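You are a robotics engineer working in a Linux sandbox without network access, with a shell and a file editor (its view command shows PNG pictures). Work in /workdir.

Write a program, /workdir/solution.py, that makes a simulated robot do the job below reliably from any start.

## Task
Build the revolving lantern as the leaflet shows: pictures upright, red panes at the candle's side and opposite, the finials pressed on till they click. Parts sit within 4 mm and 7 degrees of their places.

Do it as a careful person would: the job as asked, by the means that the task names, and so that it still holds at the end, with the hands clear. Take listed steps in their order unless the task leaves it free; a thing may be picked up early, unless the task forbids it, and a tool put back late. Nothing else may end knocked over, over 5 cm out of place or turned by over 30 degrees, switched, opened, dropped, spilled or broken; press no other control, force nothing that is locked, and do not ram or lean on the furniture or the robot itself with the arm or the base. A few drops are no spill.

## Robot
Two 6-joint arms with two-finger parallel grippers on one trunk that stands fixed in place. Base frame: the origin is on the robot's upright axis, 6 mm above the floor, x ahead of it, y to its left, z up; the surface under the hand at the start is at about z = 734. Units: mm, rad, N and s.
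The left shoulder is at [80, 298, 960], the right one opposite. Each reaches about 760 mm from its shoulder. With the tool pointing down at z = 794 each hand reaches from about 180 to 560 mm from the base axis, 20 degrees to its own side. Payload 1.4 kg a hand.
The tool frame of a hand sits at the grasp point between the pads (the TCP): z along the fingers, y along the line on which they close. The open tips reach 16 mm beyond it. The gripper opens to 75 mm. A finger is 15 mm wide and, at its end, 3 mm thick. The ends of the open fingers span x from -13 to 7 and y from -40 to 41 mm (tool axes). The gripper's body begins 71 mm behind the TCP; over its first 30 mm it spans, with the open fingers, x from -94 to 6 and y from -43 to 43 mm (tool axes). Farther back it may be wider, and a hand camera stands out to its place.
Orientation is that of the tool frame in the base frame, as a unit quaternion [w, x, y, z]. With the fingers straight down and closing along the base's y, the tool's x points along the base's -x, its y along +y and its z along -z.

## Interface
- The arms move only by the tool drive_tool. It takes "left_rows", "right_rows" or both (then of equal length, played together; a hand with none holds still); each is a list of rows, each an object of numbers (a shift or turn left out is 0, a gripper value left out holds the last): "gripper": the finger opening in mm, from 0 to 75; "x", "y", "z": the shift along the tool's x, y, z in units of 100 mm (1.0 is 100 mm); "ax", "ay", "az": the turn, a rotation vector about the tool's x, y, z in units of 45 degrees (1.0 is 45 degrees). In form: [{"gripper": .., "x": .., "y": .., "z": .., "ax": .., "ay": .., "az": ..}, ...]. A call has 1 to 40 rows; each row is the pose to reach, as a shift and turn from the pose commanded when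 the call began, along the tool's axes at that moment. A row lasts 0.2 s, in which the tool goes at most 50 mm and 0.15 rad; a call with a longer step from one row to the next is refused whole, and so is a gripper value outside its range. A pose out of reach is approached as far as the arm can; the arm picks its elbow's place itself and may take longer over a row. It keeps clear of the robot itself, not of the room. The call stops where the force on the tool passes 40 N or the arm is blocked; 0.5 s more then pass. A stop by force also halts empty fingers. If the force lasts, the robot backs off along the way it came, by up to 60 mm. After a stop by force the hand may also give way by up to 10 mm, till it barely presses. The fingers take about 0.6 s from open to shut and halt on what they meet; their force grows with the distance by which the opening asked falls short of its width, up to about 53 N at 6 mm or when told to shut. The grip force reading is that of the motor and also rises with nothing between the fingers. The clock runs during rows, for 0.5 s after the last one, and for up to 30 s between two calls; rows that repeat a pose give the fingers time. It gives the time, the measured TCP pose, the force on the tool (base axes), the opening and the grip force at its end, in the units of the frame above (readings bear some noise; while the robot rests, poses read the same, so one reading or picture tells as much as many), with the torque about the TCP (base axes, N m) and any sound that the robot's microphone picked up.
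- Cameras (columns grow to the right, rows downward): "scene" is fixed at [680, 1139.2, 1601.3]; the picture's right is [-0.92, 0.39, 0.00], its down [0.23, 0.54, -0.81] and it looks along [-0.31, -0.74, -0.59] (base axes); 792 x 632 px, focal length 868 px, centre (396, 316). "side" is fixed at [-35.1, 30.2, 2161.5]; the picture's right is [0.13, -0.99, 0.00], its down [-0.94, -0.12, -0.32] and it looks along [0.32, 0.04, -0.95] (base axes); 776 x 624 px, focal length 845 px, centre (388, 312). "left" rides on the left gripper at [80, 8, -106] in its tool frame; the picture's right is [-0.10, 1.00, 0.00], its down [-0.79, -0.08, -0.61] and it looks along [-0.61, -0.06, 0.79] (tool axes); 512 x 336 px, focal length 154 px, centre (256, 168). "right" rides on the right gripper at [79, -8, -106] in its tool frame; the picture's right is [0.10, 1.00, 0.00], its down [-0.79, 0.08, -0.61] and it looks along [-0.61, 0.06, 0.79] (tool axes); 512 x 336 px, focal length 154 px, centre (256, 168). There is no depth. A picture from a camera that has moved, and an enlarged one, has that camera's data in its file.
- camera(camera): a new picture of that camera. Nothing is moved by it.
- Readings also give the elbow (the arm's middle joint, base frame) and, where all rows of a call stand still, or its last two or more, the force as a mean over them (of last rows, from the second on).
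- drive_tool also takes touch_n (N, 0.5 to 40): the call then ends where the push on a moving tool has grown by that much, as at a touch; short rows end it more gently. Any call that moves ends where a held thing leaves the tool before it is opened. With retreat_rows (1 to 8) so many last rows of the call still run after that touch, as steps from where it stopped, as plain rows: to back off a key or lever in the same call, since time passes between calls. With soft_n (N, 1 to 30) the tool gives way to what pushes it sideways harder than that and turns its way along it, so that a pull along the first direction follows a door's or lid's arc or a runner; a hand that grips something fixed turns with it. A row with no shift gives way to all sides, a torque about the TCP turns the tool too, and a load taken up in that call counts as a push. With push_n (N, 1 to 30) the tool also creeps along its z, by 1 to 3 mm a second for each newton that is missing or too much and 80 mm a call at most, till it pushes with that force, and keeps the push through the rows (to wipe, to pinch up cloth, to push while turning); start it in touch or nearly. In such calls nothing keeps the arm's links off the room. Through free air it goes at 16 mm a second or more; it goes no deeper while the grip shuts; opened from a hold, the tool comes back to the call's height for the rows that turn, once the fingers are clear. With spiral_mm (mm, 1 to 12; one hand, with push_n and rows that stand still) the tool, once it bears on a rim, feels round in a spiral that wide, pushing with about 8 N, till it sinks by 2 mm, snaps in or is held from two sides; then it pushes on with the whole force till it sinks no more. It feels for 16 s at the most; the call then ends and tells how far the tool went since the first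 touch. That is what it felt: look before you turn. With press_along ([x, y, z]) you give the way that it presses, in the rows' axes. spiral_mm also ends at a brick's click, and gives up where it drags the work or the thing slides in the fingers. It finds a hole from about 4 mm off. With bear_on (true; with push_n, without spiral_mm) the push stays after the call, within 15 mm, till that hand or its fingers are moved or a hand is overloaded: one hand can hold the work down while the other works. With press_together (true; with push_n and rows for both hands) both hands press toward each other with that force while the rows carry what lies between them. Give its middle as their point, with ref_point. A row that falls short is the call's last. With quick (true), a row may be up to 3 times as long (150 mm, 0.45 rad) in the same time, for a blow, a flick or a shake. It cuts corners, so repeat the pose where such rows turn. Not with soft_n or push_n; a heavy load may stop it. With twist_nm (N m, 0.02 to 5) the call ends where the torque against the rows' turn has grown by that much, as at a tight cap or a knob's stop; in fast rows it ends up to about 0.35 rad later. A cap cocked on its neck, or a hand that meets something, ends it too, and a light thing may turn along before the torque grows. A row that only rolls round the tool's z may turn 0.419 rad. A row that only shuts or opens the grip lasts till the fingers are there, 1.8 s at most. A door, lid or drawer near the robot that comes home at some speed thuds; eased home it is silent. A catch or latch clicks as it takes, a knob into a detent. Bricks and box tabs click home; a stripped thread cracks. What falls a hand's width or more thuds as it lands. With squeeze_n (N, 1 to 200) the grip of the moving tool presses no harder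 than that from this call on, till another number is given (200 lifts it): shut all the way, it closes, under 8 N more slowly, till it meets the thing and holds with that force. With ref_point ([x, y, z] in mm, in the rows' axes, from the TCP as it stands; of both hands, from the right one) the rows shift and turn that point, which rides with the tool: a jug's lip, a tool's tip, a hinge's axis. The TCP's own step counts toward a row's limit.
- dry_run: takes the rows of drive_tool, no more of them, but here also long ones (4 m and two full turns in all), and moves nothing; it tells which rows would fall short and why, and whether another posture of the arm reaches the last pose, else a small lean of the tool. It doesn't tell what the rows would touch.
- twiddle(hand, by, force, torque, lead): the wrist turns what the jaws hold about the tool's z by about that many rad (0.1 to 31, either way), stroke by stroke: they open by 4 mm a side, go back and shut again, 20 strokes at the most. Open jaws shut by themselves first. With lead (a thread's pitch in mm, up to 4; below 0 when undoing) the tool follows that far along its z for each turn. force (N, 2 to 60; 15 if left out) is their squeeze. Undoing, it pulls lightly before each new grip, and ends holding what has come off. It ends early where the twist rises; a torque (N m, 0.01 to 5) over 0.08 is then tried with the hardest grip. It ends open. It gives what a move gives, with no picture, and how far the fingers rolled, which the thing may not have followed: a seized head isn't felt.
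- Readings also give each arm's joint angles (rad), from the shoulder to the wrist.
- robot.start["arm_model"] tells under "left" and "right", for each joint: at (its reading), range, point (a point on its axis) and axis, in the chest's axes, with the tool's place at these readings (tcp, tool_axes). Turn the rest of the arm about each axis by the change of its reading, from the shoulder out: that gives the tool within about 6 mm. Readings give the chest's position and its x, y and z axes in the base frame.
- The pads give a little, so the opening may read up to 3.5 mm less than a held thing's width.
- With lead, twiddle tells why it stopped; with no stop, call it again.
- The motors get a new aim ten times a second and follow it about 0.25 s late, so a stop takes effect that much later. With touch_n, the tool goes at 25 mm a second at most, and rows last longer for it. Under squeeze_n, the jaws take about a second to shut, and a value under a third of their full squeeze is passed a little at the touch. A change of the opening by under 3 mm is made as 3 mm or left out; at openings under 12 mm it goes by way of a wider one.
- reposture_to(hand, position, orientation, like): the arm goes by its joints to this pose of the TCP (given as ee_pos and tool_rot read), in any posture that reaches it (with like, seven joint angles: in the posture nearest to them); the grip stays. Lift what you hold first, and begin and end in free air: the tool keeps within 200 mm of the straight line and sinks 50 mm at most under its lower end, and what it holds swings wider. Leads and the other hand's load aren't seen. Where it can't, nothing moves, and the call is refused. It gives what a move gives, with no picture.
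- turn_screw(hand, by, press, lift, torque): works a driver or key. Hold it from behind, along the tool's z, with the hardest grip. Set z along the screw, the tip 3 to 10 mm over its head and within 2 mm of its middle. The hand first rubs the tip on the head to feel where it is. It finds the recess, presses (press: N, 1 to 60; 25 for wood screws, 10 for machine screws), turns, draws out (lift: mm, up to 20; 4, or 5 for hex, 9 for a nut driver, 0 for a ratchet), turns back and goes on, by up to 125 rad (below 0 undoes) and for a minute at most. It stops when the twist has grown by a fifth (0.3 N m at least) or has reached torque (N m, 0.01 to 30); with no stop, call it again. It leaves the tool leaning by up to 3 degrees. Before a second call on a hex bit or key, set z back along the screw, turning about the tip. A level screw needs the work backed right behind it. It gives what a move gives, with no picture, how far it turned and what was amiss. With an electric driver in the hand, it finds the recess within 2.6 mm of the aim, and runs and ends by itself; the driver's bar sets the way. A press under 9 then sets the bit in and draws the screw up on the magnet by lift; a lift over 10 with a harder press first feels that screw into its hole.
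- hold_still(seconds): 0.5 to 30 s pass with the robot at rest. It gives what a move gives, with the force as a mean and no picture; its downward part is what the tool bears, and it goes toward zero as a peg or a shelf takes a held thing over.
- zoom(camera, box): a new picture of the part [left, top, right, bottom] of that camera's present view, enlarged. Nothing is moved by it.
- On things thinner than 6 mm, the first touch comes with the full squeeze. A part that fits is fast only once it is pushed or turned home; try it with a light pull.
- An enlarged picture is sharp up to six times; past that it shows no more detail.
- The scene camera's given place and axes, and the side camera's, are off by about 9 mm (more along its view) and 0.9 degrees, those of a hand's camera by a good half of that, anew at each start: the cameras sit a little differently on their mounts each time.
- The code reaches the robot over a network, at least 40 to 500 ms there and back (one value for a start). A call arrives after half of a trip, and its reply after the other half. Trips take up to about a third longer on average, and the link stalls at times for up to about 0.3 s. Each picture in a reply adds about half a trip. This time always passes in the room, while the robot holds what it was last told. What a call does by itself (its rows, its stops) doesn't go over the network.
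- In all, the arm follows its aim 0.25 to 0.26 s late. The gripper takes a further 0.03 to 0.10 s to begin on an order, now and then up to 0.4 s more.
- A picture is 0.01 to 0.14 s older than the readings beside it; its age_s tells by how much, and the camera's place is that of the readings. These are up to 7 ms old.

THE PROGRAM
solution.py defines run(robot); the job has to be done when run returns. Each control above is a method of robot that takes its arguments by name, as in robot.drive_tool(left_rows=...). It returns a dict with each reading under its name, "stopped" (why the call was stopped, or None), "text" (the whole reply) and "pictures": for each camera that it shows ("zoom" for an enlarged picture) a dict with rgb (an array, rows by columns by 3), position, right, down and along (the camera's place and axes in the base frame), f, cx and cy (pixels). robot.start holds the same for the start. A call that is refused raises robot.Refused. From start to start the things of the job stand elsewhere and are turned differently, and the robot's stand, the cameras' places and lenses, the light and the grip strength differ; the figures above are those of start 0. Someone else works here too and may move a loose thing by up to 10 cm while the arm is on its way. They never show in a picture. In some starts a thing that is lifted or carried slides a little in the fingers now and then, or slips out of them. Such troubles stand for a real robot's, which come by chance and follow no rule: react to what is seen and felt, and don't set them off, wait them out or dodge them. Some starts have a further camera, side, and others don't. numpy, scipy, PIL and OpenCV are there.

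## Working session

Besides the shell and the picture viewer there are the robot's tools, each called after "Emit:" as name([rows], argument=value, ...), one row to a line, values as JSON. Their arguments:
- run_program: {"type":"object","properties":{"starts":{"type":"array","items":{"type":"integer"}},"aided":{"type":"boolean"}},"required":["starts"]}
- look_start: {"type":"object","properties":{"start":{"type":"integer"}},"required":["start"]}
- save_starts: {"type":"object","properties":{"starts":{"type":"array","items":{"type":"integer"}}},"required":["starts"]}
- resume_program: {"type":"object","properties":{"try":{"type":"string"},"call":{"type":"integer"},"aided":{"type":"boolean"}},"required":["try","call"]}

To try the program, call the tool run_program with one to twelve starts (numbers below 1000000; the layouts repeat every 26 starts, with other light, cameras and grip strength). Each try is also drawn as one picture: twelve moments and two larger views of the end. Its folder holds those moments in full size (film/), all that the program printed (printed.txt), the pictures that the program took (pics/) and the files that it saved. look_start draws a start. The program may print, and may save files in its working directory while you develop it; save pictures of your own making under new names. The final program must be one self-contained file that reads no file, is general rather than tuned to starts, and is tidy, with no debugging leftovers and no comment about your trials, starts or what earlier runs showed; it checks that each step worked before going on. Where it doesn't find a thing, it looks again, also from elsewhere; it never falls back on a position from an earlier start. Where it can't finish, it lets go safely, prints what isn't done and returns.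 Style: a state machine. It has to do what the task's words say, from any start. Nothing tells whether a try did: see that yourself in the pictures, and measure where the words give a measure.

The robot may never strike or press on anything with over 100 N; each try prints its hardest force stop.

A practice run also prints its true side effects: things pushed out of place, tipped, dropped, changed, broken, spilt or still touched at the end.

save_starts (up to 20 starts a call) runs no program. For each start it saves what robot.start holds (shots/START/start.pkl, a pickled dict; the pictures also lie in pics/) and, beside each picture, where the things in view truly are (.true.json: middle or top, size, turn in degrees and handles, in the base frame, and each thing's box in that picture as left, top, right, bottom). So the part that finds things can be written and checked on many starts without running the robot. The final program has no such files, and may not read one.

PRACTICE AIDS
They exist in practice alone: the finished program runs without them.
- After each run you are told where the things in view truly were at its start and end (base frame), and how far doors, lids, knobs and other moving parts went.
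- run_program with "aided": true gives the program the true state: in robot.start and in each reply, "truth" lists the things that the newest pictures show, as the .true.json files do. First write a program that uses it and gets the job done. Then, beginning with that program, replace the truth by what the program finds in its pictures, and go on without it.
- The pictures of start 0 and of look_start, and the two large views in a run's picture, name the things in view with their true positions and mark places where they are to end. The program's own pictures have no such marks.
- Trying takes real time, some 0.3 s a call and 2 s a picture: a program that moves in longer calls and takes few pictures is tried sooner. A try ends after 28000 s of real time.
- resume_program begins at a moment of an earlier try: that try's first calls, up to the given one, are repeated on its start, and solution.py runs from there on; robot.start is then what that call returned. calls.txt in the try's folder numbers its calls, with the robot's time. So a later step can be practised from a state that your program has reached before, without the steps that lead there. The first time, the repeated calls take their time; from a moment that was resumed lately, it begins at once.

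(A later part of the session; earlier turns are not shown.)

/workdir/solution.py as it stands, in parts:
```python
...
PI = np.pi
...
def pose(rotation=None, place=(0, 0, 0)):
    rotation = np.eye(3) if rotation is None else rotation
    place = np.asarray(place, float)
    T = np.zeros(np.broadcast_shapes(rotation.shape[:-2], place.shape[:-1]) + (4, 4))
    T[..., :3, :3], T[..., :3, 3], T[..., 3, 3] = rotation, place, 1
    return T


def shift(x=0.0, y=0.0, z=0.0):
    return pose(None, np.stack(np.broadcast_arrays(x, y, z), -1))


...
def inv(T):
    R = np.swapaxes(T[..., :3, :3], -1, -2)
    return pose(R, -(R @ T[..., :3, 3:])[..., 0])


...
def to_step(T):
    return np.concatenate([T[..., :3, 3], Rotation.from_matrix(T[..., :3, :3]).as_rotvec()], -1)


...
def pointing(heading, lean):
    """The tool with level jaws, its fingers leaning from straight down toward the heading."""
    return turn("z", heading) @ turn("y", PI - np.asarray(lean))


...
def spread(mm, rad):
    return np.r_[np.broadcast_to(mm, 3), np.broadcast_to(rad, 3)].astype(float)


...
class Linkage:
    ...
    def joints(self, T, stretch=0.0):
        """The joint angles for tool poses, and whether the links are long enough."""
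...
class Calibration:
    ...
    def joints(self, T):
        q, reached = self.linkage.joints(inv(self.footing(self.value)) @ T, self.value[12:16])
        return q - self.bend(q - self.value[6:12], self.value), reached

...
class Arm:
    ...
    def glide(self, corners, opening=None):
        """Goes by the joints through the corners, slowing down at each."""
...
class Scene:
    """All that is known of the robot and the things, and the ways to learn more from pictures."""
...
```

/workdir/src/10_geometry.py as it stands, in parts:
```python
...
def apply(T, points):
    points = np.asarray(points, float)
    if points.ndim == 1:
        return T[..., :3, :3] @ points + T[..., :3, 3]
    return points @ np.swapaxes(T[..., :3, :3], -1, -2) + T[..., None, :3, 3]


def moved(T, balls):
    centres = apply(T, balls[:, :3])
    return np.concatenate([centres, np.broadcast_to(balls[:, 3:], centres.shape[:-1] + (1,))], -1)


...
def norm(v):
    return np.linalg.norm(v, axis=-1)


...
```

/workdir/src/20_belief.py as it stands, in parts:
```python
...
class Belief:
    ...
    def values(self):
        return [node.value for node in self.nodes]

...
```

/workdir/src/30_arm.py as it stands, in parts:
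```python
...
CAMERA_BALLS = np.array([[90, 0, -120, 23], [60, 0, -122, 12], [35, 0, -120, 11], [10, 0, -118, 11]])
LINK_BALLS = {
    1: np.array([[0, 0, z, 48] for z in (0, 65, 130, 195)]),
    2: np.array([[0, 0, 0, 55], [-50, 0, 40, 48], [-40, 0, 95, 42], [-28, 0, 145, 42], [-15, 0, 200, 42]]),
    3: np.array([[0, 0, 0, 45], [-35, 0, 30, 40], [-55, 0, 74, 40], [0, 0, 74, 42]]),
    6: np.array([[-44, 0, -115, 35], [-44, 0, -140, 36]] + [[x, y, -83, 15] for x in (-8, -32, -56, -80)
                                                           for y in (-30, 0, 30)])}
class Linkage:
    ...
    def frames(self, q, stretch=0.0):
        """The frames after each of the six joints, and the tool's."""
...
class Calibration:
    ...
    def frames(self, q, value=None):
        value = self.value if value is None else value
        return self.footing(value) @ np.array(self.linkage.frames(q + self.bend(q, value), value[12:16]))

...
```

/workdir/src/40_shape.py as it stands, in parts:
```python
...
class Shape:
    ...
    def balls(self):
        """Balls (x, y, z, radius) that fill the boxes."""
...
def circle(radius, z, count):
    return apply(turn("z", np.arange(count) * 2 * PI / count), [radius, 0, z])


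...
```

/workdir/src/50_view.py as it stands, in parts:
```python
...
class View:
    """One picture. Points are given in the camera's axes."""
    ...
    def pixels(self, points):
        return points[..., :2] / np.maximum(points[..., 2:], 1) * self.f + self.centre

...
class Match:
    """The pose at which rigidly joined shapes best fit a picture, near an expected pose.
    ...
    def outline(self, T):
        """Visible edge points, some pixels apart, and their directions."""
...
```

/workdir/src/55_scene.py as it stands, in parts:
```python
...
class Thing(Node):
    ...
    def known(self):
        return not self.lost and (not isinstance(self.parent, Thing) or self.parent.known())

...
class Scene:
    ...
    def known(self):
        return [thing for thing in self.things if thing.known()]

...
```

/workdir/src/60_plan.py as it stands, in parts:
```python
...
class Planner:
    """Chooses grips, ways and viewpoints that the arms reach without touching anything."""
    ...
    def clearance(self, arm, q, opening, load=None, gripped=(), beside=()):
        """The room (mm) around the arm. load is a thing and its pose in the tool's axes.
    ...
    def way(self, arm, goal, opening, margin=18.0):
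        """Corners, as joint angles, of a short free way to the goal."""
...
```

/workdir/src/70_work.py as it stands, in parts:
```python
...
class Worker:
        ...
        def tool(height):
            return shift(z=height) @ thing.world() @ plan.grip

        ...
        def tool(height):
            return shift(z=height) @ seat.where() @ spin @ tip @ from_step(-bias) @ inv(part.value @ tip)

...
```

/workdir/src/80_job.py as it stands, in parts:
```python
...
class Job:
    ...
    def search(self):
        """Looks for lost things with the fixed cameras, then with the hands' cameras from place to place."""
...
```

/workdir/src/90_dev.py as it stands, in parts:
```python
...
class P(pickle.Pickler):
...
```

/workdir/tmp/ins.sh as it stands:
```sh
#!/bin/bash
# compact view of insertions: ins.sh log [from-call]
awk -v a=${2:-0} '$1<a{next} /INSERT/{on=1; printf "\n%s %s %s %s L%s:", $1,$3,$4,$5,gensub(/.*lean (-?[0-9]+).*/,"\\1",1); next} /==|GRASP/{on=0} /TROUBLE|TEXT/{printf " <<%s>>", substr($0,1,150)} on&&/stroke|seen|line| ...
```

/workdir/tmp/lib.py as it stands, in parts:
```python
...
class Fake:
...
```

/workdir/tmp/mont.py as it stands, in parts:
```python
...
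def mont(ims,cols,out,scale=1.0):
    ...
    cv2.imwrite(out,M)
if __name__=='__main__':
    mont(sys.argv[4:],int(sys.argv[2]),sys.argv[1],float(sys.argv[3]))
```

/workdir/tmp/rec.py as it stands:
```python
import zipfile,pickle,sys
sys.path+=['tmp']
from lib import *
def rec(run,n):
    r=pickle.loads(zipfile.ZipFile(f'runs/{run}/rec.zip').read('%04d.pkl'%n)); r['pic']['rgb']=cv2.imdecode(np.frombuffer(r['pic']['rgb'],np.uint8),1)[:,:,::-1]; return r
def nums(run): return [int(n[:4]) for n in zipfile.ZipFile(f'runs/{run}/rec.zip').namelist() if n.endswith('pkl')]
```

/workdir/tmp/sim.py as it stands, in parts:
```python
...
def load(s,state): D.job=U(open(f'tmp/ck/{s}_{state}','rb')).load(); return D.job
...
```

View /workdir/tmp/a.png

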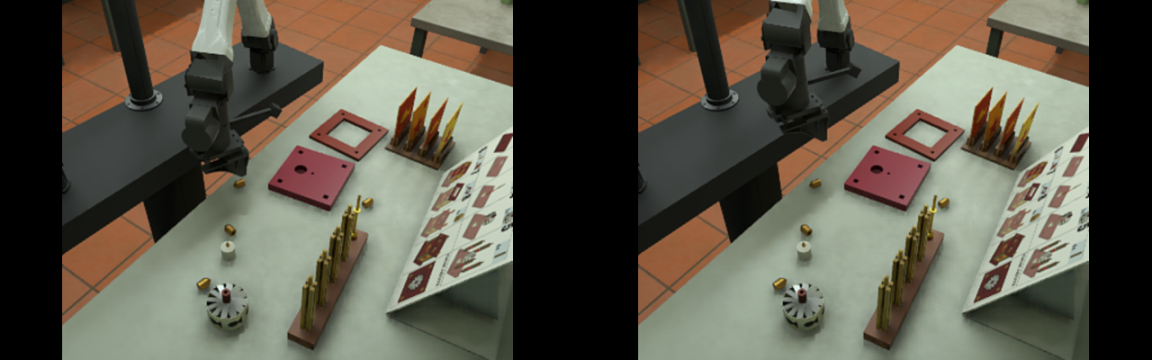

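```bash
cd /workdir && cat > tmp/x1.py <<'E'

import pickle
def run(robot):
    S=Scene(robot); arm=S.arms[0]; rng=np.random.default_rng(0); out=[]
    def rows(Ts): return [dict(zip(("x","y","z","ax","ay","az"),map(float,s))) for s in to_step(inv(arm.commanded)@np.array(Ts))/spread(100,PI/4)]
    while len(out)<260:
        p=[rng.uniform(205,330),rng.uniform(-120,480),750]; az=np.arctan2(p[1]-298,p[0]-60)
        T=pose(None,p)@pointing(az+rng.uniform(-1.3,1.3),np.radians(rng.uniform(-30,50)))
        Ts=shift(z=np.arange(250,-1,-10))@T; q,room=arm.joints(Ts[8:])
        if room.min()<0.05: continue
        q,room=arm.joints(Ts); Ts=Ts[np.argmax(room>0.05):]
        r=robot.dry_run(left_rows=rows(Ts)); out.append((Ts,{k:v for k,v in r.items() if k!='pictures'}))
    pickle.dump(out,open('dry.pkl','wb'))
    for o in out[:3]: print(list(o[1]),o[1]['text'][:700])
    q=np.array([-1.15,0.48,1.65,0.9,-0.02,0.77]); arm.glide([q-[0,.3,0,-.3,0,0],q])
    r=robot.drive_tool(left_rows=rows(shift(z=[-15,-30,-45])@arm.commanded)); print(r['text'],r['stopped'],[k for k in r if not k.startswith(('left','right'))])
    r=robot.drive_tool(left_rows=[{'z':0}]); print(r['text'][:300])
E
cat src/[1-8][0-9]_*.py tmp/x1.py > solution.py
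```

```text
(no output)
```

Emit:
run_program(starts=[2], aided=true)

```text
start 2: the program ran to its end; ended at 71 s after 263 calls; force stops 0; side effects: none; picture: runs/014_start2/film.png
truly, at the start (base frame, mm): lantern base middle [358.0, 146.0, 758.0], turned -75.0 degrees; lantern post middle [551.0, -5.0, 836.0], turned -76.0 degrees; lantern post middle [564.0, -58.0, 836.0], turned -76.0 degrees; lantern post middle [578.0, -112.0, 836.0], turned -76.0 degrees; lantern post middle [591.0, -165.0, 836.0], turned -76.0 degrees; lantern pane middle [432.0, 412.0, 817.0], turned -83.0 degrees; lantern pane middle [468.0, 416.0, 817.0], turned -83.0 degrees; lantern pane middle [507.0, 421.0, 817.0], turned -83.0 degrees; lantern pane middle [543.0, 425.0, 817.0], turned -83.0 degrees; battery candle middle [371.0, -137.0, 771.0], turned -134.0 degrees; spindle middle [538.0, 48.0, 824.0], turned -76.0 degrees; vane wheel middle [461.0, -226.0, 781.0], turned -83.0 degrees; top frame middle [326.0, 338.0, 753.0], turned -177.0 degrees; finial middle [248.0, 15.0, 757.0], turned 72.0 degrees; finial middle [331.0, 7.0, 757.0], turned 107.0 degrees; finial middle [328.0, -93.0, 757.0], turned -5.0 degrees
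truly, at the end (base frame, mm): lantern base middle [358.0, 146.0, 758.0], turned -75.0 degrees; lantern post middle [551.0, -5.0, 836.0], turned -76.0 degrees; lantern post middle [564.0, -58.0, 836.0], turned -76.0 degrees; lantern post middle [578.0, -112.0, 836.0], turned -76.0 degrees; lantern post middle [591.0, -165.0, 836.0], turned -76.0 degrees; lantern pane middle [432.0, 412.0, 817.0], turned -83.0 degrees; lantern pane middle [468.0, 416.0, 817.0], turned -83.0 degrees; lantern pane middle [507.0, 421.0, 817.0], turned -83.0 degrees; lantern pane middle [543.0, 425.0, 817.0], turned -83.0 degrees; battery candle middle [371.0, -137.0, 771.0], turned -134.0 degrees; spindle middle [538.0, 48.0, 824.0], turned -76.0 degrees; vane wheel middle [461.0, -226.0, 781.0], turned -83.0 degrees; top frame middle [326.0, 338.0, 753.0], turned -177.0 degrees; finial middle [260.0, 88.0, 757.0], turned 167.0 degrees; finial middle [331.0, 7.0, 757.0], turned 107.0 degrees; finial middle [328.0, -93.0, 757.0], turned -5.0 degrees
['stopped', 'text', 'every row is in reach', 'truth'] every row is in reach
['stopped', 'text', 'every row is in reach', 'truth'] every row is in reach
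['stopped', 'text', 'every row is in reach', 'truth'] every row is in reach
time_s: 69.6
left_ee_pos: [230.4, 2.7, 833.5]
left_tool_rot: [0.051, 0.818, 0.572, 0.001]
left_ft_force: [0.0, 1.9, 0.9]
left_moment: [0.02, 0.03, 0.0]
left_opening: 74.9
left_gripper_force: 0.1
left_joint angles: [1.15, 0.428, 0.0, 1.902, 0.712, 1.592, -0.771]
left_elbow: [113.0, 182.0, 1200.1]
left hand out of reach, approached as far as the arm can: row 1 (row 1: the arm would meet the robot's body; short by 16.0 mm and 0.0 rad)
right_ee_pos: [296.2, -409.1, 968.8]
right_tool_rot: [-0.001, 0.002, 1.0, -0.006]
right_ft_force: [-0.6, -0.3, 0.0]
right_moment: [-0.01, 0.01, 0.0]
right_opening: 74.9
right_gripper_force: 0.1
right_joint angles: [-0.365, 0.108, 0.0, 1.756, 1.276, 1.583, -0.361]
right_elbow: [105.0, -316.9, 1222.1]
left joints allow a turn about the tool's z of: [0.0, -2.967]
chest position: [0.1, 0.0, 960.0]
chest axes: [[1.0, 0.0, 0.0], [0.0, 1.0, 0.0], [0.0, 0.0, 1.0]] None ['stopped', 'text', 'time_s', 'chest position', 'chest axes', 'truth', 'pictures']
time_s: 70.6
left_ee_pos: [230.4, 2.7, 833.5]
left_tool_rot: [0.051, 0.818, 0.572, 0.001]
left_ft_force: [-0.7, 1.4, 0.2]
left_mean force: [-0.4, 1.49, 0.53]
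left_moment: [-0.03, 0.03, -0.03]
left_opening: 74.9
left_gripper_force: 0.0
left_joint angles: [1.15, 0.428, 0.0, 1.902, 0.712, 1.592, -0.771
```

```bash
cd /workdir && cat > tmp/x2.py <<'E'
import sys,re,collections; sys.path+=['tmp']
from lib import *
out=pickle.load(open('runs/014_start2/dry.pkl','rb')); S=Scene(Fake(pickle.load(open('shots/2/start.pkl','rb')))); arm=S.arms[0]
print(collections.Counter(re.sub(r'[\d.]+','N',o[1]['text'])[:130] for o in out).most_common(6))
box=lambda b:(norm(np.maximum(np.abs(b[...,:3]-[0,0,825])-[160,430,55],0))-b[...,3])
rows=[];free=[]
for Ts,r in out:
    q=arm.linkage.joints(Ts)[0]; F=arm.linkage.frames(q)
    parts=[moved(F[l],b) for l,b in LINK_BALLS.items()][1:]+[moved(F[-1],CAMERA_BALLS)]
    g=np.array([box(p).min(-1) for p in parts]).T
    m=re.search(r'rows? (\d+)',r['text'])
    if m and 'body' in r['text']:
        k=int(m[1])-1; rows.append([*g[k],*parts[3][k,0,:3]]); free+=list(g[:k])
    elif not m: free+=list(g)
print(np.min(free,0),np.sort(free,0)[5]); print(np.array(rows).round()[:40].astype(int).tolist())
E
python3 tmp/x2.py
```

```text
[('every row is in reach', 186), ("left hand would fall short: row N, N, N, N, N, N, N, N (row N: the arm would meet the robot's body; short by N mm and N rad; no cl", 11), ("left hand would fall short: row N, N, N, N, N, N, N, N, N, N (row N: the arm would meet the robot's body; short by N mm and N rad;", 9), ("left hand would fall short: row N (row N: the arm would meet the robot's body; short by N mm and N rad; no clear posture reaches t", 8), ("left hand would fall short: row N, N, N, N, N, N (row N: the arm would meet the robot's body; short by N mm and N rad; no clear po", 7), ("left hand would fall short: row N, N, N, N, N, N, N, N, N (row N: the arm would meet the robot's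 body; short by N mm and N rad; no", 6)]
[ 85.69 -13.3   -3.3  -23.  ] [100.82  13.9    8.03 -23.  ]
[[189, 83, 17, 5, 112, 39, 908], [190, 79, 51, -23, 158, 27, 862], [157, 65, 54, -18, 130, 435, 862], [176, 77, 21, 50, 193, 318, 945], [170, 72, 26, -23, 141, 43, 863], [158, 81, 78, -14, 169, 231, 852], [181, 67, 10, -13, 170, 177, 855], [204, 103, 39, 65, 248, 255, 877], [179, 71, 40, -23, 119, 42, 864], [156, 65, 46, -23, 145, 81, 863], [171, 69, 16, -9, 136, 134, 894], [175, 63, 29, -23, 102, -4, 867], [155, 82, 75, -23, 154, -91, 861], [217, 117, 49, 57, 203, 222, 948], [181, 81, 19, 24, 159, 392, 927], [165, 79, 78, -22, 161, 215, 856], [162, 62, 28, -23, 128, -51, 859], [168, 66, 6, -14, 169, 307, 864], [166, 77, 52, -23, 146, 316, 867], [174, 75, 19, 10, 152, 167, 913], [176, 64, 10, -23, 134, 134, 875], [168, 76, 66, -23, 138, 198, 867], [247, 175, 109, 101, 109, 313, 1004], [164, 86, 83, -15, 168, -43, 854], [156, 95, 82, -11, 172, 348, 856], [167, 59, 11, -23, 112, 46, 860], [165, 73, 64, -23, 148, 403, 861], [195, 90, 28, 84, 228, 336, 973], [192, 90, 29, 19, 202, 319, 874], [143, 50, 33, -23, 111, 58, 867], [214, 115, 51, 80, 185, 78, 980], [142, 63, 38, -23, 139, 177, 870], [205, 107, 39, 62, 238, 124, 912], [143, 57, 37, -23, 120, 53, 870], [178, 84, 86, -22, 161, -18, 861], [186, 94, 32, 82, 231, -22, 957], [153, 73, 52, -23, 149, 86, 869], [150, 75, 57, -23, 148, 67, 866], [173, 65, 7, -23, 98, 6, 867], [139, 52, 27, -20, 163, 321, 869]]
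```

```bash
cd /workdir && cat > tmp/x2.py <<'E'
import sys,re,collections; sys.path+=['tmp']
from lib import *
from scipy.optimize import least_squares
out=pickle.load(open('runs/014_start2/dry.pkl','rb')); S=Scene(Fake(pickle.load(open('shots/2/start.pkl','rb')))); arm=S.arms[0]
B=[];Fr=[]
for Ts,r in out:
    m=re.search(r'\(row (\d+): the arm would meet the robot.s body; short by ([\d.]+)',r['text'])
    if m: k=int(m[1])-1; B.append(shift(z=4)@Ts[k]) if k else 0; Fr+=list(Ts[max(0,k-5):max(0,k-1)])
    elif 'every' in r['text']: Fr+=list(Ts[-10:])
    else: print(r['text'][:150])
B=np.array(B);Fr=np.array(Fr)
def show(T):
    q=arm.linkage.joints(T)[0]; F=arm.linkage.frames(q); h=moved(F[6],LINK_BALLS[6]); k=(h[:,0]-h[:,3]).argmin()
    print(T[:3,3].round(),'z',T[:3,2].round(1),'x',T[:3,0].round(1),'cam',apply(T,[80,8,-106]).round(),'hand',h[k].round())
for T in sorted([T for T in B if abs(T[1,3]-298)>150],key=lambda T:T[0,0])[::2]: show(T)
show(arm.linkage.tool(np.array([-1.15,0.428,1.65,0.9,-0.02,0.77])))
show(pose(Rotation.from_quat([.818,.572,.001,.051]).as_matrix(),[230.4,2.7,833.5]))
E
python3 tmp/x2.py
```

```text
[270. 117. 754.] z [ 0.1  0.  -1. ] x [-1.  -0.  -0.1] cam [177. 121. 849.] hand [266. 147. 837.  15.]
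[251. -92. 774.] z [ 0.2  0.  -1. ] x [-1.  -0.1 -0.2] cam [151. -94. 861.] hand [239. -63. 857.  15.]
[223. -88. 754.] z [ 0. -0. -1.] x [-1.   0.3 -0. ] cam [147. -55. 857.] hand [ 219. -119.  837.   15.]
[246.  27. 764.] z [ 0.1 -0.1 -1. ] x [-0.9  0.4 -0.1] cam [162.  70. 858.] hand [232.   1. 847.  15.]
[220. 136. 754.] z [ 0. -0. -1.] x [-0.9  0.5 -0. ] cam [152. 180. 860.] hand [213. 106. 837.  15.]
[253.  55. 794.] z [ 0.3  0.1 -0.9] x [-0.9 -0.3 -0.4] cam [143.  27. 863.] hand [222.  76. 874.  15.]
[209. -40. 804.] z [ 0.4 -0.1 -0.9] x [-0.9  0.3 -0.4] cam [ 99.   1. 866.] hand [191. -35. 949.  36.]
[248. 138. 774.] z [ 0.2  0.1 -1. ] x [-0.8 -0.5 -0.3] cam [153.  94. 856.] hand [221. 158. 856.  15.]
[225.  56. 804.] z [ 0.4 -0.2 -0.9] x [-0.8  0.4 -0.4] cam [125. 120. 863.] hand [205.  67. 949.  36.]
[217.  25. 824.] z [ 0.6 -0.2 -0.8] x [-0.8  0.2 -0.6] cam [ 95.  66. 860.] hand [169.  38. 962.  36.]
[319. 122. 824.] z [ 0.6  0.2 -0.7] x [-0.7 -0.2 -0.7] cam [190.  99. 850.] hand [260. 108. 958.  36.]
[245. -27. 844.] z [ 0.7  0.2 -0.7] x [-0.7 -0.2 -0.7] cam [116. -49. 866.] hand [182. -42. 976.  36.]
[209. -45. 834.] z [ 0.3 -0.2 -0.9] x [-0.7  0.6 -0.4] cam [128.  35. 903.] hand [171. -53. 914.  15.]
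[ 256. -120.  824.] z [ 0.5 -0.3 -0.8] x [-0.7  0.4 -0.6] cam [147. -52. 858.] hand [210. -95. 961.  36.]
[280. -62. 844.] z [ 0.7 -0.  -0.7] x [-0.7  0.  -0.7] cam [149. -47. 858.] hand [209. -58. 972.  36.]
[215.  92. 804.] z [ 0.  -0.1 -1. ] x [-0.6  0.8 -0.1] cam [165. 164. 904.] hand [194.  71. 887.  15.]
[282. 110. 854.] z [ 0.6  0.4 -0.7] x [-0.6 -0.4 -0.7] cam [167.  43. 864.] hand [219.  68. 980.  36.]
[251. -57. 844.] z [ 0.5 -0.5 -0.7] x [-0.5  0.5 -0.7] cam [159.  38. 864.] hand [202. -12. 975.  36.]
[ 214. -114.  844.] z [-0. -0. -1.] x [ 0.2  1.  -0. ] cam [237. -33. 947.] hand [ 171. -185.  930.   15.]
[208.  -9. 854.] z [-0.1 -0.5 -0.9] x [ 0.2  0.9 -0.5] cam [243. 107. 909.] hand [172. -32. 965.  15.]
[211.  40. 864.] z [ 0.3  0.4 -0.9] x [0.5 0.7 0.4] cam [231.  55. 995.] hand [125. -33. 902.  15.]
[237. -13. 836.] z [ 0.1 -0.1 -1. ] x [ 0.3  0.9 -0.1] cam [263.  74. 933.] hand [175. -66. 922.  15.]
[230.   3. 834.] z [ 0.1 -0.1 -1. ] x [ 0.3  0.9 -0.1] cam [259.  84. 935.] hand [170. -55. 918.  15.]
```

```bash
cd /workdir && cat >> tmp/x2.py <<'E'
print('-----')
def gaps(T,p):
    X,Z,rf,ax,ay,az,bx,by,bz,R,H,cx,cz=p
    f=np.linspace([ax,ay,az,rf],[bx,by,bz,rf],4); balls=moved(T,np.vstack([f,f*[1,-1,1,1],[[cx,8,cz,30]]]))
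    slab=np.hypot(np.maximum(balls[...,0]-X,0),np.maximum(balls[...,2]-Z,0))-balls[...,3]+np.maximum(np.abs(balls[...,1])-430,0)
    col=np.hypot(np.maximum(norm(balls[...,:2]-[60,298])-R,0),np.maximum(balls[...,2]-H,0))-balls[...,3]
    return np.minimum(slab,col).min(-1)
p0=np.array([160,830,40,0,45,-10,-40,50,-60,60,990,80,-106.])
r=least_squares(lambda p:np.r_[gaps(B,p),np.minimum(gaps(Fr,p),0),.1*(p-p0)],p0,loss='soft_l1',f_scale=4); print(r.x); print(np.sort(gaps(B,r.x)).round().astype(int).tolist(),np.sort(gaps(Fr,r.x))[:30:3].round())
for T in B[gaps(B,r.x)>10]: show(T)
E
python3 tmp/x2.py | sed -n '/-----/,$p'
```

```text
-----
[ 152.98  841.87   44.18   -3.28   11.21    7.99  -14.19   35.03  -48.46   55.07  981.85   82.   -119.26]
[-7, -6, -5, -5, -4, -4, -3, -3, -3, -3, -3, -3, -3, -3, -3, -2, -2, -2, -2, -1, -1, -1, -1, -1, -1, -1, -1, -1, -1, -1, -1, -1, 0, 0, 0, 0, 0, 0, 0, 0, 1, 1, 1, 1, 1, 1, 1, 1, 2, 2, 2, 2, 2, 2, 2, 2, 2, 2, 2, 2, 2, 2, 2, 3, 3, 3, 3, 3, 3, 4, 5, 8, 10, 10] [-1. -1. -0. -0. -0. -0.  1.  2.  2.  3.]
```

```bash
cd /workdir
awk '$1>=68' runs/013_start9/log.txt | grep -v "stroke\|line \|grip\|glide\|look" | cut -c1-150 | head -48; awk '$1>=128' runs/013_start9/log.txt | grep "==\|TROU" | head -5
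```

```text
71   seen [0.5 0.3 -0.0|0 0 7]
71 == CLEAR_SITE t=157 cpu=40
72 GRASP finial left [333.3 -14.4 752.1] lean 16 cost 1.0
74   identify left fini:95/0/1.1 [333.9 -15.  752.2]
82 INSERT finial a free spot [292.  220.  739.2] lean 16 q [-0.38  0.13  2.35  0.35  0.07  0.42]
83   seen [-1.2 -0.8 21.2|4 8 5]
89   seen [-1.1 0.2 0.0|-0 0 0]
89 == CLEAR_SITE t=189 cpu=45
90 GRASP finial right [390.4 -39.2 748.7] lean 24 cost 4.6
92   identify right fini:93/7/8.1 [392.4 -36.6 748.5]
103 TROUBLE something on the table has been moved
103 == RECOVER t=218 cpu=48
104 == SEARCH t=220 cpu=48
107   identify side fini:92/0/2.5 [288.8 221.5 752.1]
108   identify side fini:93/2/3.0 [ 380.6 -105.4  748.5]
108 == CLEAR_SITE t=225 cpu=53
109 GRASP finial left [ 380.6 -105.4  748.5] lean 24 cost 4.8
111   identify left fini:89/7/6.7 [ 380.  -105.5  748.7]
119 INSERT finial a free spot [307.5 135.5 748.3] lean 27 q [-0.51  0.22  2.27  0.25  0.31  0.78]
120   seen [0.4 1.2 20.7|0 4 4]
126   seen [2.9 -0.1 -0.0|0 0 -13]
126 == CLEAR_SITE t=265 cpu=56
126 == PLACE_BASE t=265 cpu=56
127 GRASP base left [440.7 181.6 749.1] lean 10 cost 0.3
137 INSERT base the site [340.   10.  739.3] lean 10 q [-0.99  0.55  1.65  0.74  0.08  0.61]
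138   seen [-2.5 -0.8 20.0|-9 14 3]
144   seen [-2.1 -1.3 0.0|-0 -0 -2]
144 == FIT_CANDLE t=293 cpu=57
145 GRASP candle right [453.3 -77.8 763. ] lean 27 cost 0.1
147 TEXT None ['heard: thud, thud']
156 INSERT candle the candle's well [307.8  11.1 744.8] lean 27 q [0.87 0.46 1.79 0.48 0.04 0.05]
158   seen [-5.7 -4.4 32.2|-1 -1 -0]
161   seen [-5.8 -2.7 16.6|1 14 2]
164   seen [-1.2 -0.1 7.1|-2 13 -3]
167   seen [-1.7 0.6 2.8|2 11 -2]
172   seen [-1.2 0.1 0.4|-3 -3 0]
172 == FIT_SPINDLE t=341 cpu=61
172 TROUBLE no spindle can be brought to the centre hole
172 == RECOVER t=341 cpu=63
172 == SEARCH t=341 cpu=63
172 == FIT_SPINDLE t=341 cpu=63
172 TROUBLE no spindle can be brought to the centre hole
172 == RECOVER t=341 cpu=64
172 == SEARCH t=341 cpu=64
172 == FIT_SPINDLE t=341 cpu=64
172 TROUBLE no spindle can be brought to the centre hole
172 == RECOVER t=341 cpu=66
172 == SEARCH t=341 cpu=66
144 == FIT_CANDLE t=293 cpu=57
172 == FIT_SPINDLE t=341 cpu=61
172 TROUBLE no spindle can be brought to the centre hole
172 == RECOVER t=341 cpu=63
172 == SEARCH t=341 cpu=63
```

View /workdir/runs/013_start9/film.png

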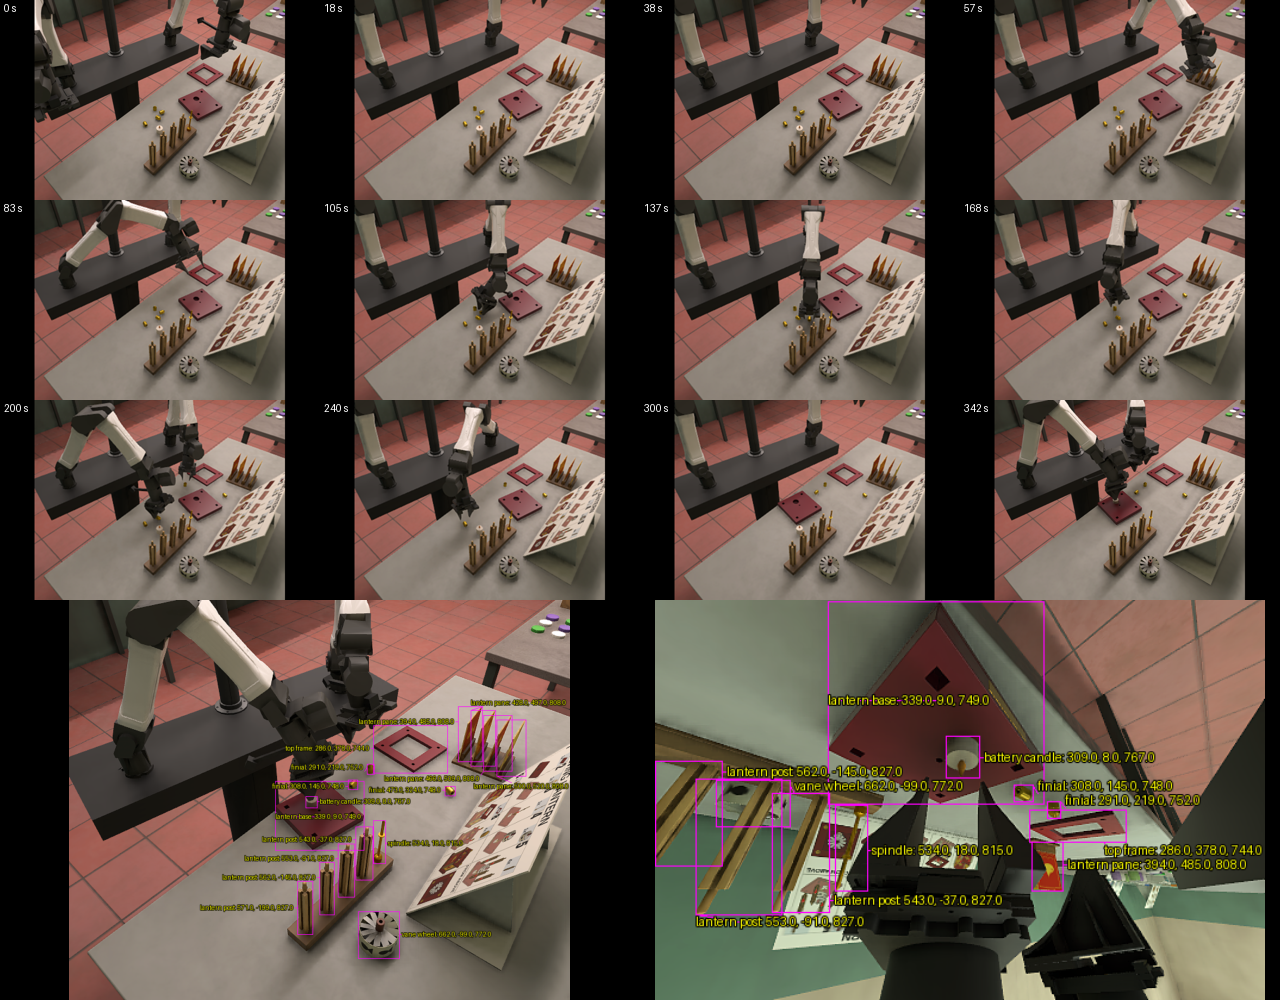

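```bash
cd /workdir && tmp/ins.sh runs/013_start7/log.txt | grep  " pane \| post " | cut -c1-760; grep "TROUBLE\|TEXT\|GRASP\|identify" runs/013_start18/log.txt | awk '$1>20' | cut -c1-120 | head -70
```

```text
198 post socket 2 L56: se(3.7 -2.1 45.2) st(-1.2 2.0 17.8) se(-2.4 1.5 16.5) st(-0.0 0.8 8.0) se(0.1 -0.4 8.1) li(0.2 -2.5 0.8) se(0.0 1.0 0.9) li(0.0 -0.0 0.0) se(0.5 0.1 0.8)
225 post socket 3 L54: se(-1.6 -2.5 37.0) st(-1.7 1.4 19.5) se(-1.8 1.9 19.7) st(1.9 2.4 13.7) se(0.7 0.4 13.6) st(-0.3 -0.9 5.8) se(-0.3 0.3 5.8) li(0.9 0.5 0.8) se(0.3 0.7 1.2) li(0.0 0.0 0.0) se(0.2 0.4 0.4)
255 post socket 1 L54: se(-3.7 -0.1 34.6) st(-1.3 1.9 18.4) se(-1.0 1.5 18.9) st(0.7 1.0 8.6) se(0.7 -0.2 8.3) li(0.6 -1.9 0.8) se(0.4 -0.1 0.9) li(0.0 -0.0 0.0) se(0.5 -0.3 0.1)
285 post socket 4 L55: se(-0.7 0.0 37.1) st(-3.1 0.9 17.4) se(-2.7 0.9 17.5) st(-0.1 0.2 8.4) se(-2.2 -4.7 7.9) li(-1.9 -3.8 0.6) se(-0.2 0.1 0.9) li(-0.0 0.0 0.0) se(-0.2 0.2 0.7)
322 pane side 4 L40: se(-3.9 -1.2 143.0) st(0.1 -0.4 129.1) se(0.4 -1.0 128.6) st(-0.1 1.6 117.8) se(-0.6 1.1 118.0) li(-0.2 0.6 -0.9) se(-1.4 0.3 -0.4) li(0.0 -0.0 0.0) se(-1.1 -0.2 -0.3)
349 pane side 1 L30: se(0.6 -11.0 150.5) st(7.5 0.8 144.9) se(2.5 11.6 142.6) st(11.7 -4.7 146.0) se(11.2 -1.0 147.5) st(2.0 -2.4 143.5) se(-1.3 0.1 142.2) st(7.3 -4.2 142.7) se(5.8 1.6 144.2) st(2.5 -3.5 143.4) se(-0.3 0.6 143.2) st(4.2 -3.2 143.8) se(1.5 2.1 141.6) st(2.3 -3.2 143.8) se(4.0 -5.5 147.1) st(5.5 0.6 143.7) se(4.7 1.6 143.2) st(2.0 -4.4 143.4) se(-0.2 -0.1 143.5) st(4.7 -0.9 144.2) se(4.6 0.1 145.0) st(1.4 -1.4 144.4) se(-1.8 -2.7 144.5) st(-10.1 -1.2 144.0) se(-7.8 -2.4 141.8) st(9.7 1.4 143.0) se(9.9 3.7 146.0) st(-2.2 0.2 143.8) se(-2.5 1.0 144.5) st(10.1 -0.6 144.0) se(7.9 1.8 143.8) st(-2.4 -1.8 143.9) se(-2.2 -0.5 142.9) <<399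 TROUBLE the pane does not go into side 1>> <<401 TROUBLE the pane can't get to side 1 as it is held>> <<
45 GRASP vane wheel right [384.   22.5 766.9] lean 36 cost 2.6
63 GRASP finial left [429.2 -49.6 743.7] lean 24 cost 4.5
66   identify left fini:87/9/5.9 [429.1 -48.7 743.7]
82 GRASP finial left [456.1  34.6 743.3] lean 16 cost 3.9
84   identify left fini:93/9/3.7 [452.9  36.3 743.4]
92 TROUBLE something on the table has been moved
96   identify side fram:86/12/2.0 [541.9 185.4 738.9]
97 GRASP finial left [445.6  97.7 743.4] lean 8 cost 2.8
98 TEXT None ['heard: thud, thud']
99   identify left fini:94/7/7.6 [445.1  96.7 743.5]
115 GRASP base left [347.7 212.3 744.1] lean 10 cost 0.2
133 GRASP candle right [496.  -76.4 757.4] lean 36 cost 1.3
133 TROUBLE the left arm has no free way
162 GRASP spindle left [566.6  36.2 811.8] lean 40 cost 0.1
190 TROUBLE no vane wheel can be brought to the spindle
191 TROUBLE no vane wheel can be brought to the spindle
193 GRASP vane wheel right [ 579.9 -117.   767.8] lean 36 cost 12.3
211 GRASP vane wheel left [ 544.8 -102.9  767.9] lean 60 cost 5.9
240 GRASP post left [604.3  -3.2 823.5] lean 47 cost 1.0
240 TROUBLE the left arm has no free way
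269 TROUBLE something on the table has been moved
274   identify side rack:83/3/4.0 [636.2 -46.4 745.7]
275 GRASP post right [636.3 -46.4 823.4] lean 54 cost 1.0
302 GRASP post right [673.8 -86.9 823.3] lean 54 cost 1.7
331 TROUBLE something on the table has been moved
336   identify side rack:82/4/6.0 [633.  -49.3 745.7]
337 GRASP post right [ 710.1 -127.9  823.3] lean 61 cost 4.2
365 TROUBLE the pane rack is not where it was
370   identify side !rack:12/3/9.3 [ 284.5 -175.   750.7]
371   identify side !rack:9/1/5.4 [ 329.9 -324.5  750.6]
372   identify side !rack:9/1/4.6 [ 254.8 -151.7  750.7]
374   identify scene rack:97/4/1.5 [412.7 478.6 750.6]
377 GRASP pane left [417.8 484.9 802.9] lean 29 cost 1.8
405 TROUBLE something on the table has been moved
410   identify side !rack:43/1/3.5 [426.9 488.1 750.4]
411   identify side !rack:11/1/3.0 [ 335.5 -330.2  750.4]
412   identify side !rack:13/8/16.3 [ 283.5 -176.1  750.5]
414   identify scene !rack:42/4/10.3 [435.4 483.8 750.4]
415   identify scene !rack:24/4/6.0 [435.4 443.4 750.4]
416   identify scene !rack:9/4/11.2 [246.3 -96.4 750.5]
416 TROUBLE the left arm has no free way
417 TROUBLE the left arm has no free way
418 TROUBLE the left arm has no free way
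419 TROUBLE the left arm has no free way
420 TROUBLE the left arm has no free way
421 TROUBLE the left arm has no free way
422 TROUBLE the left arm has no free way
423 TROUBLE the left arm has no free way
424 TROUBLE the left arm has no free way
425 TROUBLE the left arm has no free way
```

```bash
cd /workdir && cat > tmp/show.py <<'E'
"""show.py run cols n n n : overlay of recorded matches (blue expected, green found; red = rejected)"""
import sys; sys.path+=['tmp']
from rec import *
import warnings; warnings.filterwarnings('ignore')
S=Scene(Fake(pickle.load(open('shots/0/start.pkl','rb')))); SH={t.name:t.shape for t in S.things}
def draw(r,plain=False):
    v=View(r['pic'],None); im=np.ascontiguousarray((255*(v.rgb[:,:,::-1]/255)**.7).astype(np.uint8))
    best={}
    for e in r['m']:
        if e['i'] not in best or e['ok'] or not best[e['i']]['ok'] and e['sup']>best[e['i']]['sup']: best[e['i']]=e
    for e in [] if plain else best.values():
        if e['name'] not in SH: continue
        m=Match.__new__(Match); m.view=v; m.bodies=[(SH[e['name']],pose())]; m.screen=lambda p:np.zeros(len(p),bool)
        for T,c in ((e['exp'],(255,80,0)),(e['pose'],(0,255,0) if e['ok'] else (0,0,255))):
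            for p in v.pixels(apply(T,m.outline(T)[0]))[::2]: cv2.circle(im,tuple(np.round(p*16).astype(int).tolist()),10,c,-1,cv2.LINE_AA,4)
    im=cv2.resize(im,(round(im.shape[1]*336/im.shape[0]),336),interpolation=cv2.INTER_AREA)
    cv2.putText(im,'%d %s'%(r['n'],r['cam']),(3,14),0,.5,(0,255,255)); return im
if __name__=='__main__':
    a=sys.argv[1:]; mont([draw(rec(a[0],abs(int(n))),n[0]=='-') for n in a[2:]],int(a[1]),'tmp/a.png')
E
awk '$1>=343 && $1<=360' runs/013_start7/log.txt | cut -c1-190; python3 tmp/show.py 013_start7 2 350 351 353 354
```

```text
343   stroke  [0.2 1.1 2.1|-1 3 1] F [ 1.1 -0.3  0.2] open 23.0
344   stroke  [-0.2 1.2 -0.4|4 -2 4] F [0.2 0.3 0.4] open 23.0
345   grip 0  F [0.1 0.1 0.9] open 2.2
346   line   F [ 0.3 -0.3 -0.8] open 2.2
347   look l pane:83/0/1.4
348   glide r 1 [ 216.   28. 1014.] off 5 open 74.9
349   glide l 2 [ 401.   22. 1024.] off 27 open 2.2
349 INSERT pane side 1 [403.2  -0.1 766. ] lean 30 q [-0.61  0.47  0.83  1.48  0.42  0.95]
350   look r whee:76/1/0.6 post:78/1/0.3 post:96/1/0.4 post:80/1/1.1 pane:89/9/0.3 pane:99/0/0.6
351   look l base:92/0/0.4 whee:78/1/0.3 post:85/0/0.1 post:98/0/0.0 post:94/1/0.3 post:70/5/2.7 pane:72/0/0.1 pane:78/9/14.2
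351   seen [0.6 -11.0 150.5|-107 -58 -38]
352   stroke  [7.5 0.8 144.9|5 -48 -2] F [ 2.  -1.2  5. ] open 2.2
353   look r base:100/0/0.1 whee:72/1/0.1 post:83/0/0.1 post:92/0/0.1 post:83/2/2.7 pane:85/5/0.1 pane:98/2/12.3
354   look l base:79/2/0.9 whee:71/4/0.7 post:81/0/0.1 post:93/1/0.1 post:93/1/1.7 pane:74/1/0.2 pane:82/5/1.3
354   seen [2.5 11.6 142.6|122 -22 105]
355   stroke  [11.7 -4.7 146.0|-14 -74 -3] F [ 0.3 -0.3 10.9] open 2.2
356   look r whee:84/1/2.5 post:89/0/0.2 post:95/0/0.1 !post:40/4/5.9 pane:84/3/0.2 pane:99/9/2.7
357   look l base:90/5/1.2 whee:74/1/0.4 post:79/2/0.4 post:85/0/0.1 post:94/1/0.2 post:71/2/2.1 pane:91/1/2.8 pane:74/0/0.1
357   seen [11.2 -1.0 147.5|-14 -99 47]
358   stroke  [2.0 -2.4 143.5|-15 -27 9] F [ 0.4 -1.8 11.1] open 2.2
359   look r base:100/0/0.0 whee:86/0/0.2 post:86/0/0.1 post:94/0/0.0 post:77/1/2.3 pane:86/1/0.7 pane:95/1/5.8
360   look l base:91/3/1.1 whee:75/5/1.0 post:91/1/0.2 post:75/1/0.2 post:97/1/0.2 post:88/2/2.9 pane:92/0/0.2 pane:72/2/0.5
360   seen [-1.3 0.1 142.2|26 31 -55]
```

View /workdir/tmp/a.png

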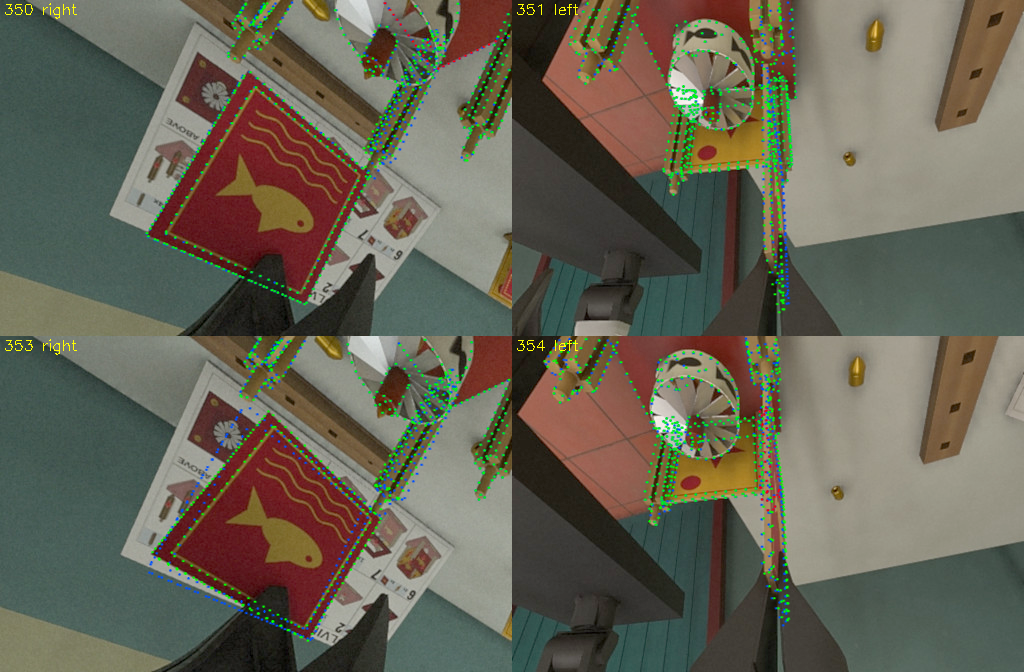

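```bash
cd /workdir; python3 - <<'E'
import sys; sys.path+=['tmp']
from rec import *
for n in (268,269,330,331,365,404,405,410):
    try: r=rec('013_start18',n)
    except KeyError: continue
    print(n,r['cam'],[(e['name'][:9],round(e['sup']*100),round(e['sur']),e['count']) for e in r['m']], np.sqrt(np.diag(r['m'][-1]['cov'])))
E
python3 tmp/show.py 013_start18 3 269 365 405
```

```text
268 side [('base', 68, 1, 197), ('top frame', 99, 1, 280), ('post rack', 36, 4, 448)] [1.47 0.93 1.1  0.   0.   0.  ]
269 side [('post rack', 32, 5, 1054), ('pane rack', 81, 4, 967), ('finial', 96, 2, 26), ('finial', 89, 1, 20), ('finial', 89, 0, 19)] [1.18 0.46 0.27 0.02 0.   0.  ]
330 side [('base', 75, 3, 505), ('top frame', 90, 1, 98), ('post rack', 21, 8, 270)] [0.37 0.24 1.   0.   0.   0.  ]
331 side [('post rack', 23, 0, 694), ('pane rack', 82, 3, 965), ('finial', 88, 1, 21), ('finial', 95, 1, 20), ('finial', 65, 0, 19)] [1.06 0.44 0.25 0.02 0.   0.  ]
365 left [('pane rack', 43, 1, 258), ('pane rack', 42, 1, 258)] [16.   17.31  0.76  0.    0.    0.12]
404 side [('base', 76, 2, 624), ('top frame', 99, 0, 280), ('post rack', 96, 6, 194), ('pane rack', 29, 1, 771)] [0.96 1.03 1.02 0.   0.   0.  ]
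405 side [('pane rack', 20, 2, 3964), ('finial', 83, 1, 21), ('finial', 88, 1, 20), ('finial', 94, 1, 19)] [0.98 0.42 0.25 0.02 0.   0.  ]
410 side [('pane rack', 43, 1, 4035), ('pane rack', 40, 6, 3938), ('pane rack', 33, 3, 4183), ('pane rack', 29, 8, 4281)] [6.11 6.22 0.97 0.   0.   0.07]
```

View /workdir/tmp/a.png

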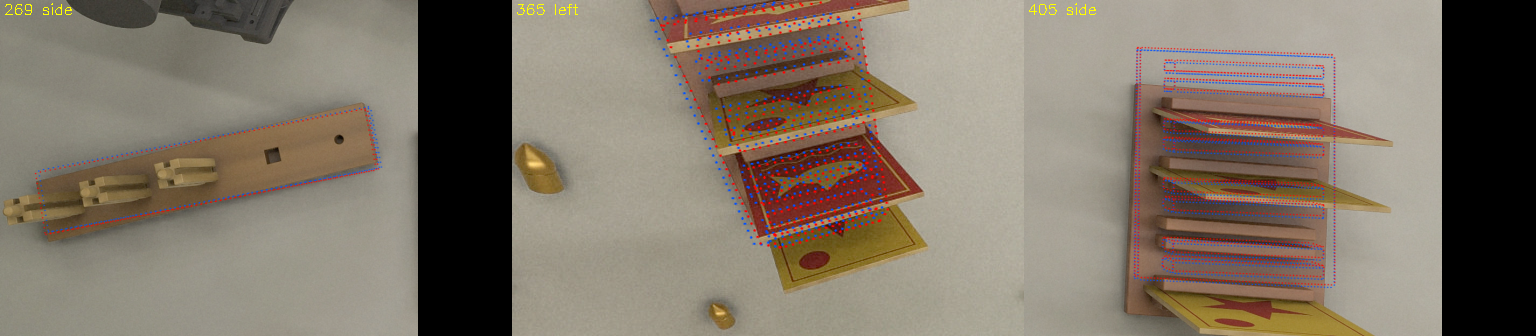

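```bash
cd /workdir && cat > tmp/moved.py <<'E'
"""moved.py run [name]: changes of true positions between pictures"""
import sys; sys.path+=['tmp']
from rec import *
run=sys.argv[1]; seen=[]; z=zipfile.ZipFile(f'runs/{run}/rec.zip')
for n in nums(run):
    r=pickle.loads(z.read('%04d.pkl'%n))
    for t in r['truth'] or []:
        if sys.argv[2] in t['name'] and not any(norm(np.subtract(t['centre'],c))<2.5 for c in seen):
            seen.append(t['centre']); print(n,[int(x) for x in t['centre']],t['yaw'],t['tilt'],end=' | ')
E
python3 tmp/moved.py 013_start18 pane; echo; awk '$1>=376 && $1<=388' runs/013_start18/log.txt | cut -c1-150
```

```text
3 [351, 448, 802] -62.0 2 | 3 [383, 465, 802] -62.0 2 | 3 [418, 484, 802] -62.0 2 | 3 [450, 500, 802] -62.0 2 | 385 [419, 484, 856] -62.0 2 | 388 [377, 461, 802] -64.0 4 | 388 [409, 477, 802] -64.0 4 | 388 [346, -56, 961] -180.0 0 | 388 [474, 508, 802] -64.0 4 | 391 [345, -55, 943] 179.0 0 | 394 [347, -54, 933] -180.0 0 | 397 [346, -54, 815] 180.0 0 | 
376 == FIT_PANES t=694 cpu=137
377 GRASP pane left [417.8 484.9 802.9] lean 29 cost 1.8
378   glide l 2 [426. 468. 908.] off 9 open 23.5
379   look l rack:85/1/10.2 pane:94/2/2.9
380   stroke  [-0.8 -0.6 36.7|2 1 1] F [ 0.5 -0.8 -0.4] open 23.5
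381   stroke  [-0.4 0.9 2.7|-2 4 -2] F [-0.5 -0.3  1. ] open 23.5
382   stroke  [-0.5 1.2 -1.1|-0 5 1] F [ 2.2 -0.2  0.5] open 23.5
383   grip 0  F [0.4 0.  1.2] open 2.0
384   line   F [ 0.1 -1.1 -1.2] open 2.0
385   look l pane:88/0/0.2
386   glide r 1 [ 396. -219.  991.] off 4 open 74.8
387   glide l 2 [ 323.  -56. 1012.] off 4 open 2.0
387 INSERT pane side 1 [341.6 -56.  755.6] lean 30 q [-1.01  0.52  0.8   1.51 -0.43 -1.  ]
388   look r base:100/1/0.7 whee:81/0/0.2 spin:80/0/0.1 post:78/0/0.0 post:97/0/0.2 post:89/0/0.1 post:88/3/0.3 pane:98/0/1.0
```

```bash
cd /workdir && cat >> tmp/rec.py <<'E'
def scene_at(run,n):
    s=int(run.split('start')[1]); r=rec(run,n); st=pickle.load(open(f'shots/{s if s<40 else 0}/start.pkl','rb'))
    S=Scene(Fake(st))
    if len(S.belief.nodes)!=len(r['snap']['v']): st['pictures'].pop('side'); S=Scene(Fake(st))
    N=S.belief.nodes
    for node,(v,p,l) in zip(N,r['snap']['v']):
        node.value=v
        if p is not None: node.parent=N[p]
        if l is not None: node.lost=l
    for a,(q,o,pl) in zip(S.arms,r['snap']['a']):
        a.calibration.q,a.opening,a.calibration.side_of_play=q,o,pl; a.held=next((t for t in S.known() if t.parent is a.hand),None)
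    return S
E
python3 - <<'E' 2>&1 | grep -v Dupl
import sys; sys.path+=['tmp']
from rec import *
S=scene_at('013_start18',385); S2=scene_at('013_start18',388); S.arms[1].calibration.q=S2.arms[1].q; P=Planner(S); arm=S.arms[0]
for k in range(3):
    c=P.way(arm,S2.arms[0].q,2); path=np.vstack([np.linspace(a,b,16) for a,b in zip([arm.q,*c],c)])
    print(len(c),P.clearance(arm,path,2,(arm.held,arm.held.value)).round().astype(int)); print((arm.tool(path)@arm.held.value)[:17:4,:3,3].round().tolist())
E
sed -n 385,388p runs/013_start18/calls.txt
```

```text
2 [-9 -8 -6  4 23 42 61 80 91 91 91 90 90 90 90 89 89 90 91 91 92 92 93 94 94 95 95 96 97 97 98 98]
[[414.0, 485.0, 903.0], [456.0, 428.0, 932.0], [485.0, 363.0, 963.0], [500.0, 292.0, 995.0], [501.0, 237.0, 1020.0]]
2 [-9 -9 -7 -6 -5 -2  4 12 21 29 38 47 56 65 74 83 83 97 97 97 93 89 92 98 91 75 70 73 87 91 97 98]
[[414.0, 485.0, 903.0], [437.0, 459.0, 909.0], [459.0, 431.0, 915.0], [477.0, 400.0, 922.0], [490.0, 375.0, 927.0]]
2 [-9 -8 -5  0 13 28 42 57 72 87 92 91 91 91 91 91 91 89 90 92 93 93 78 66 60 62 68 79 94 94 98 98]
[[414.0, 485.0, 903.0], [432.0, 428.0, 912.0], [441.0, 370.0, 921.0], [441.0, 312.0, 930.0], [435.0, 269.0, 937.0]]
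385 712.4 s zoom
386 716.8 s drive_tool
387 723.1 s drive_tool
388 723.2 s zoom
```

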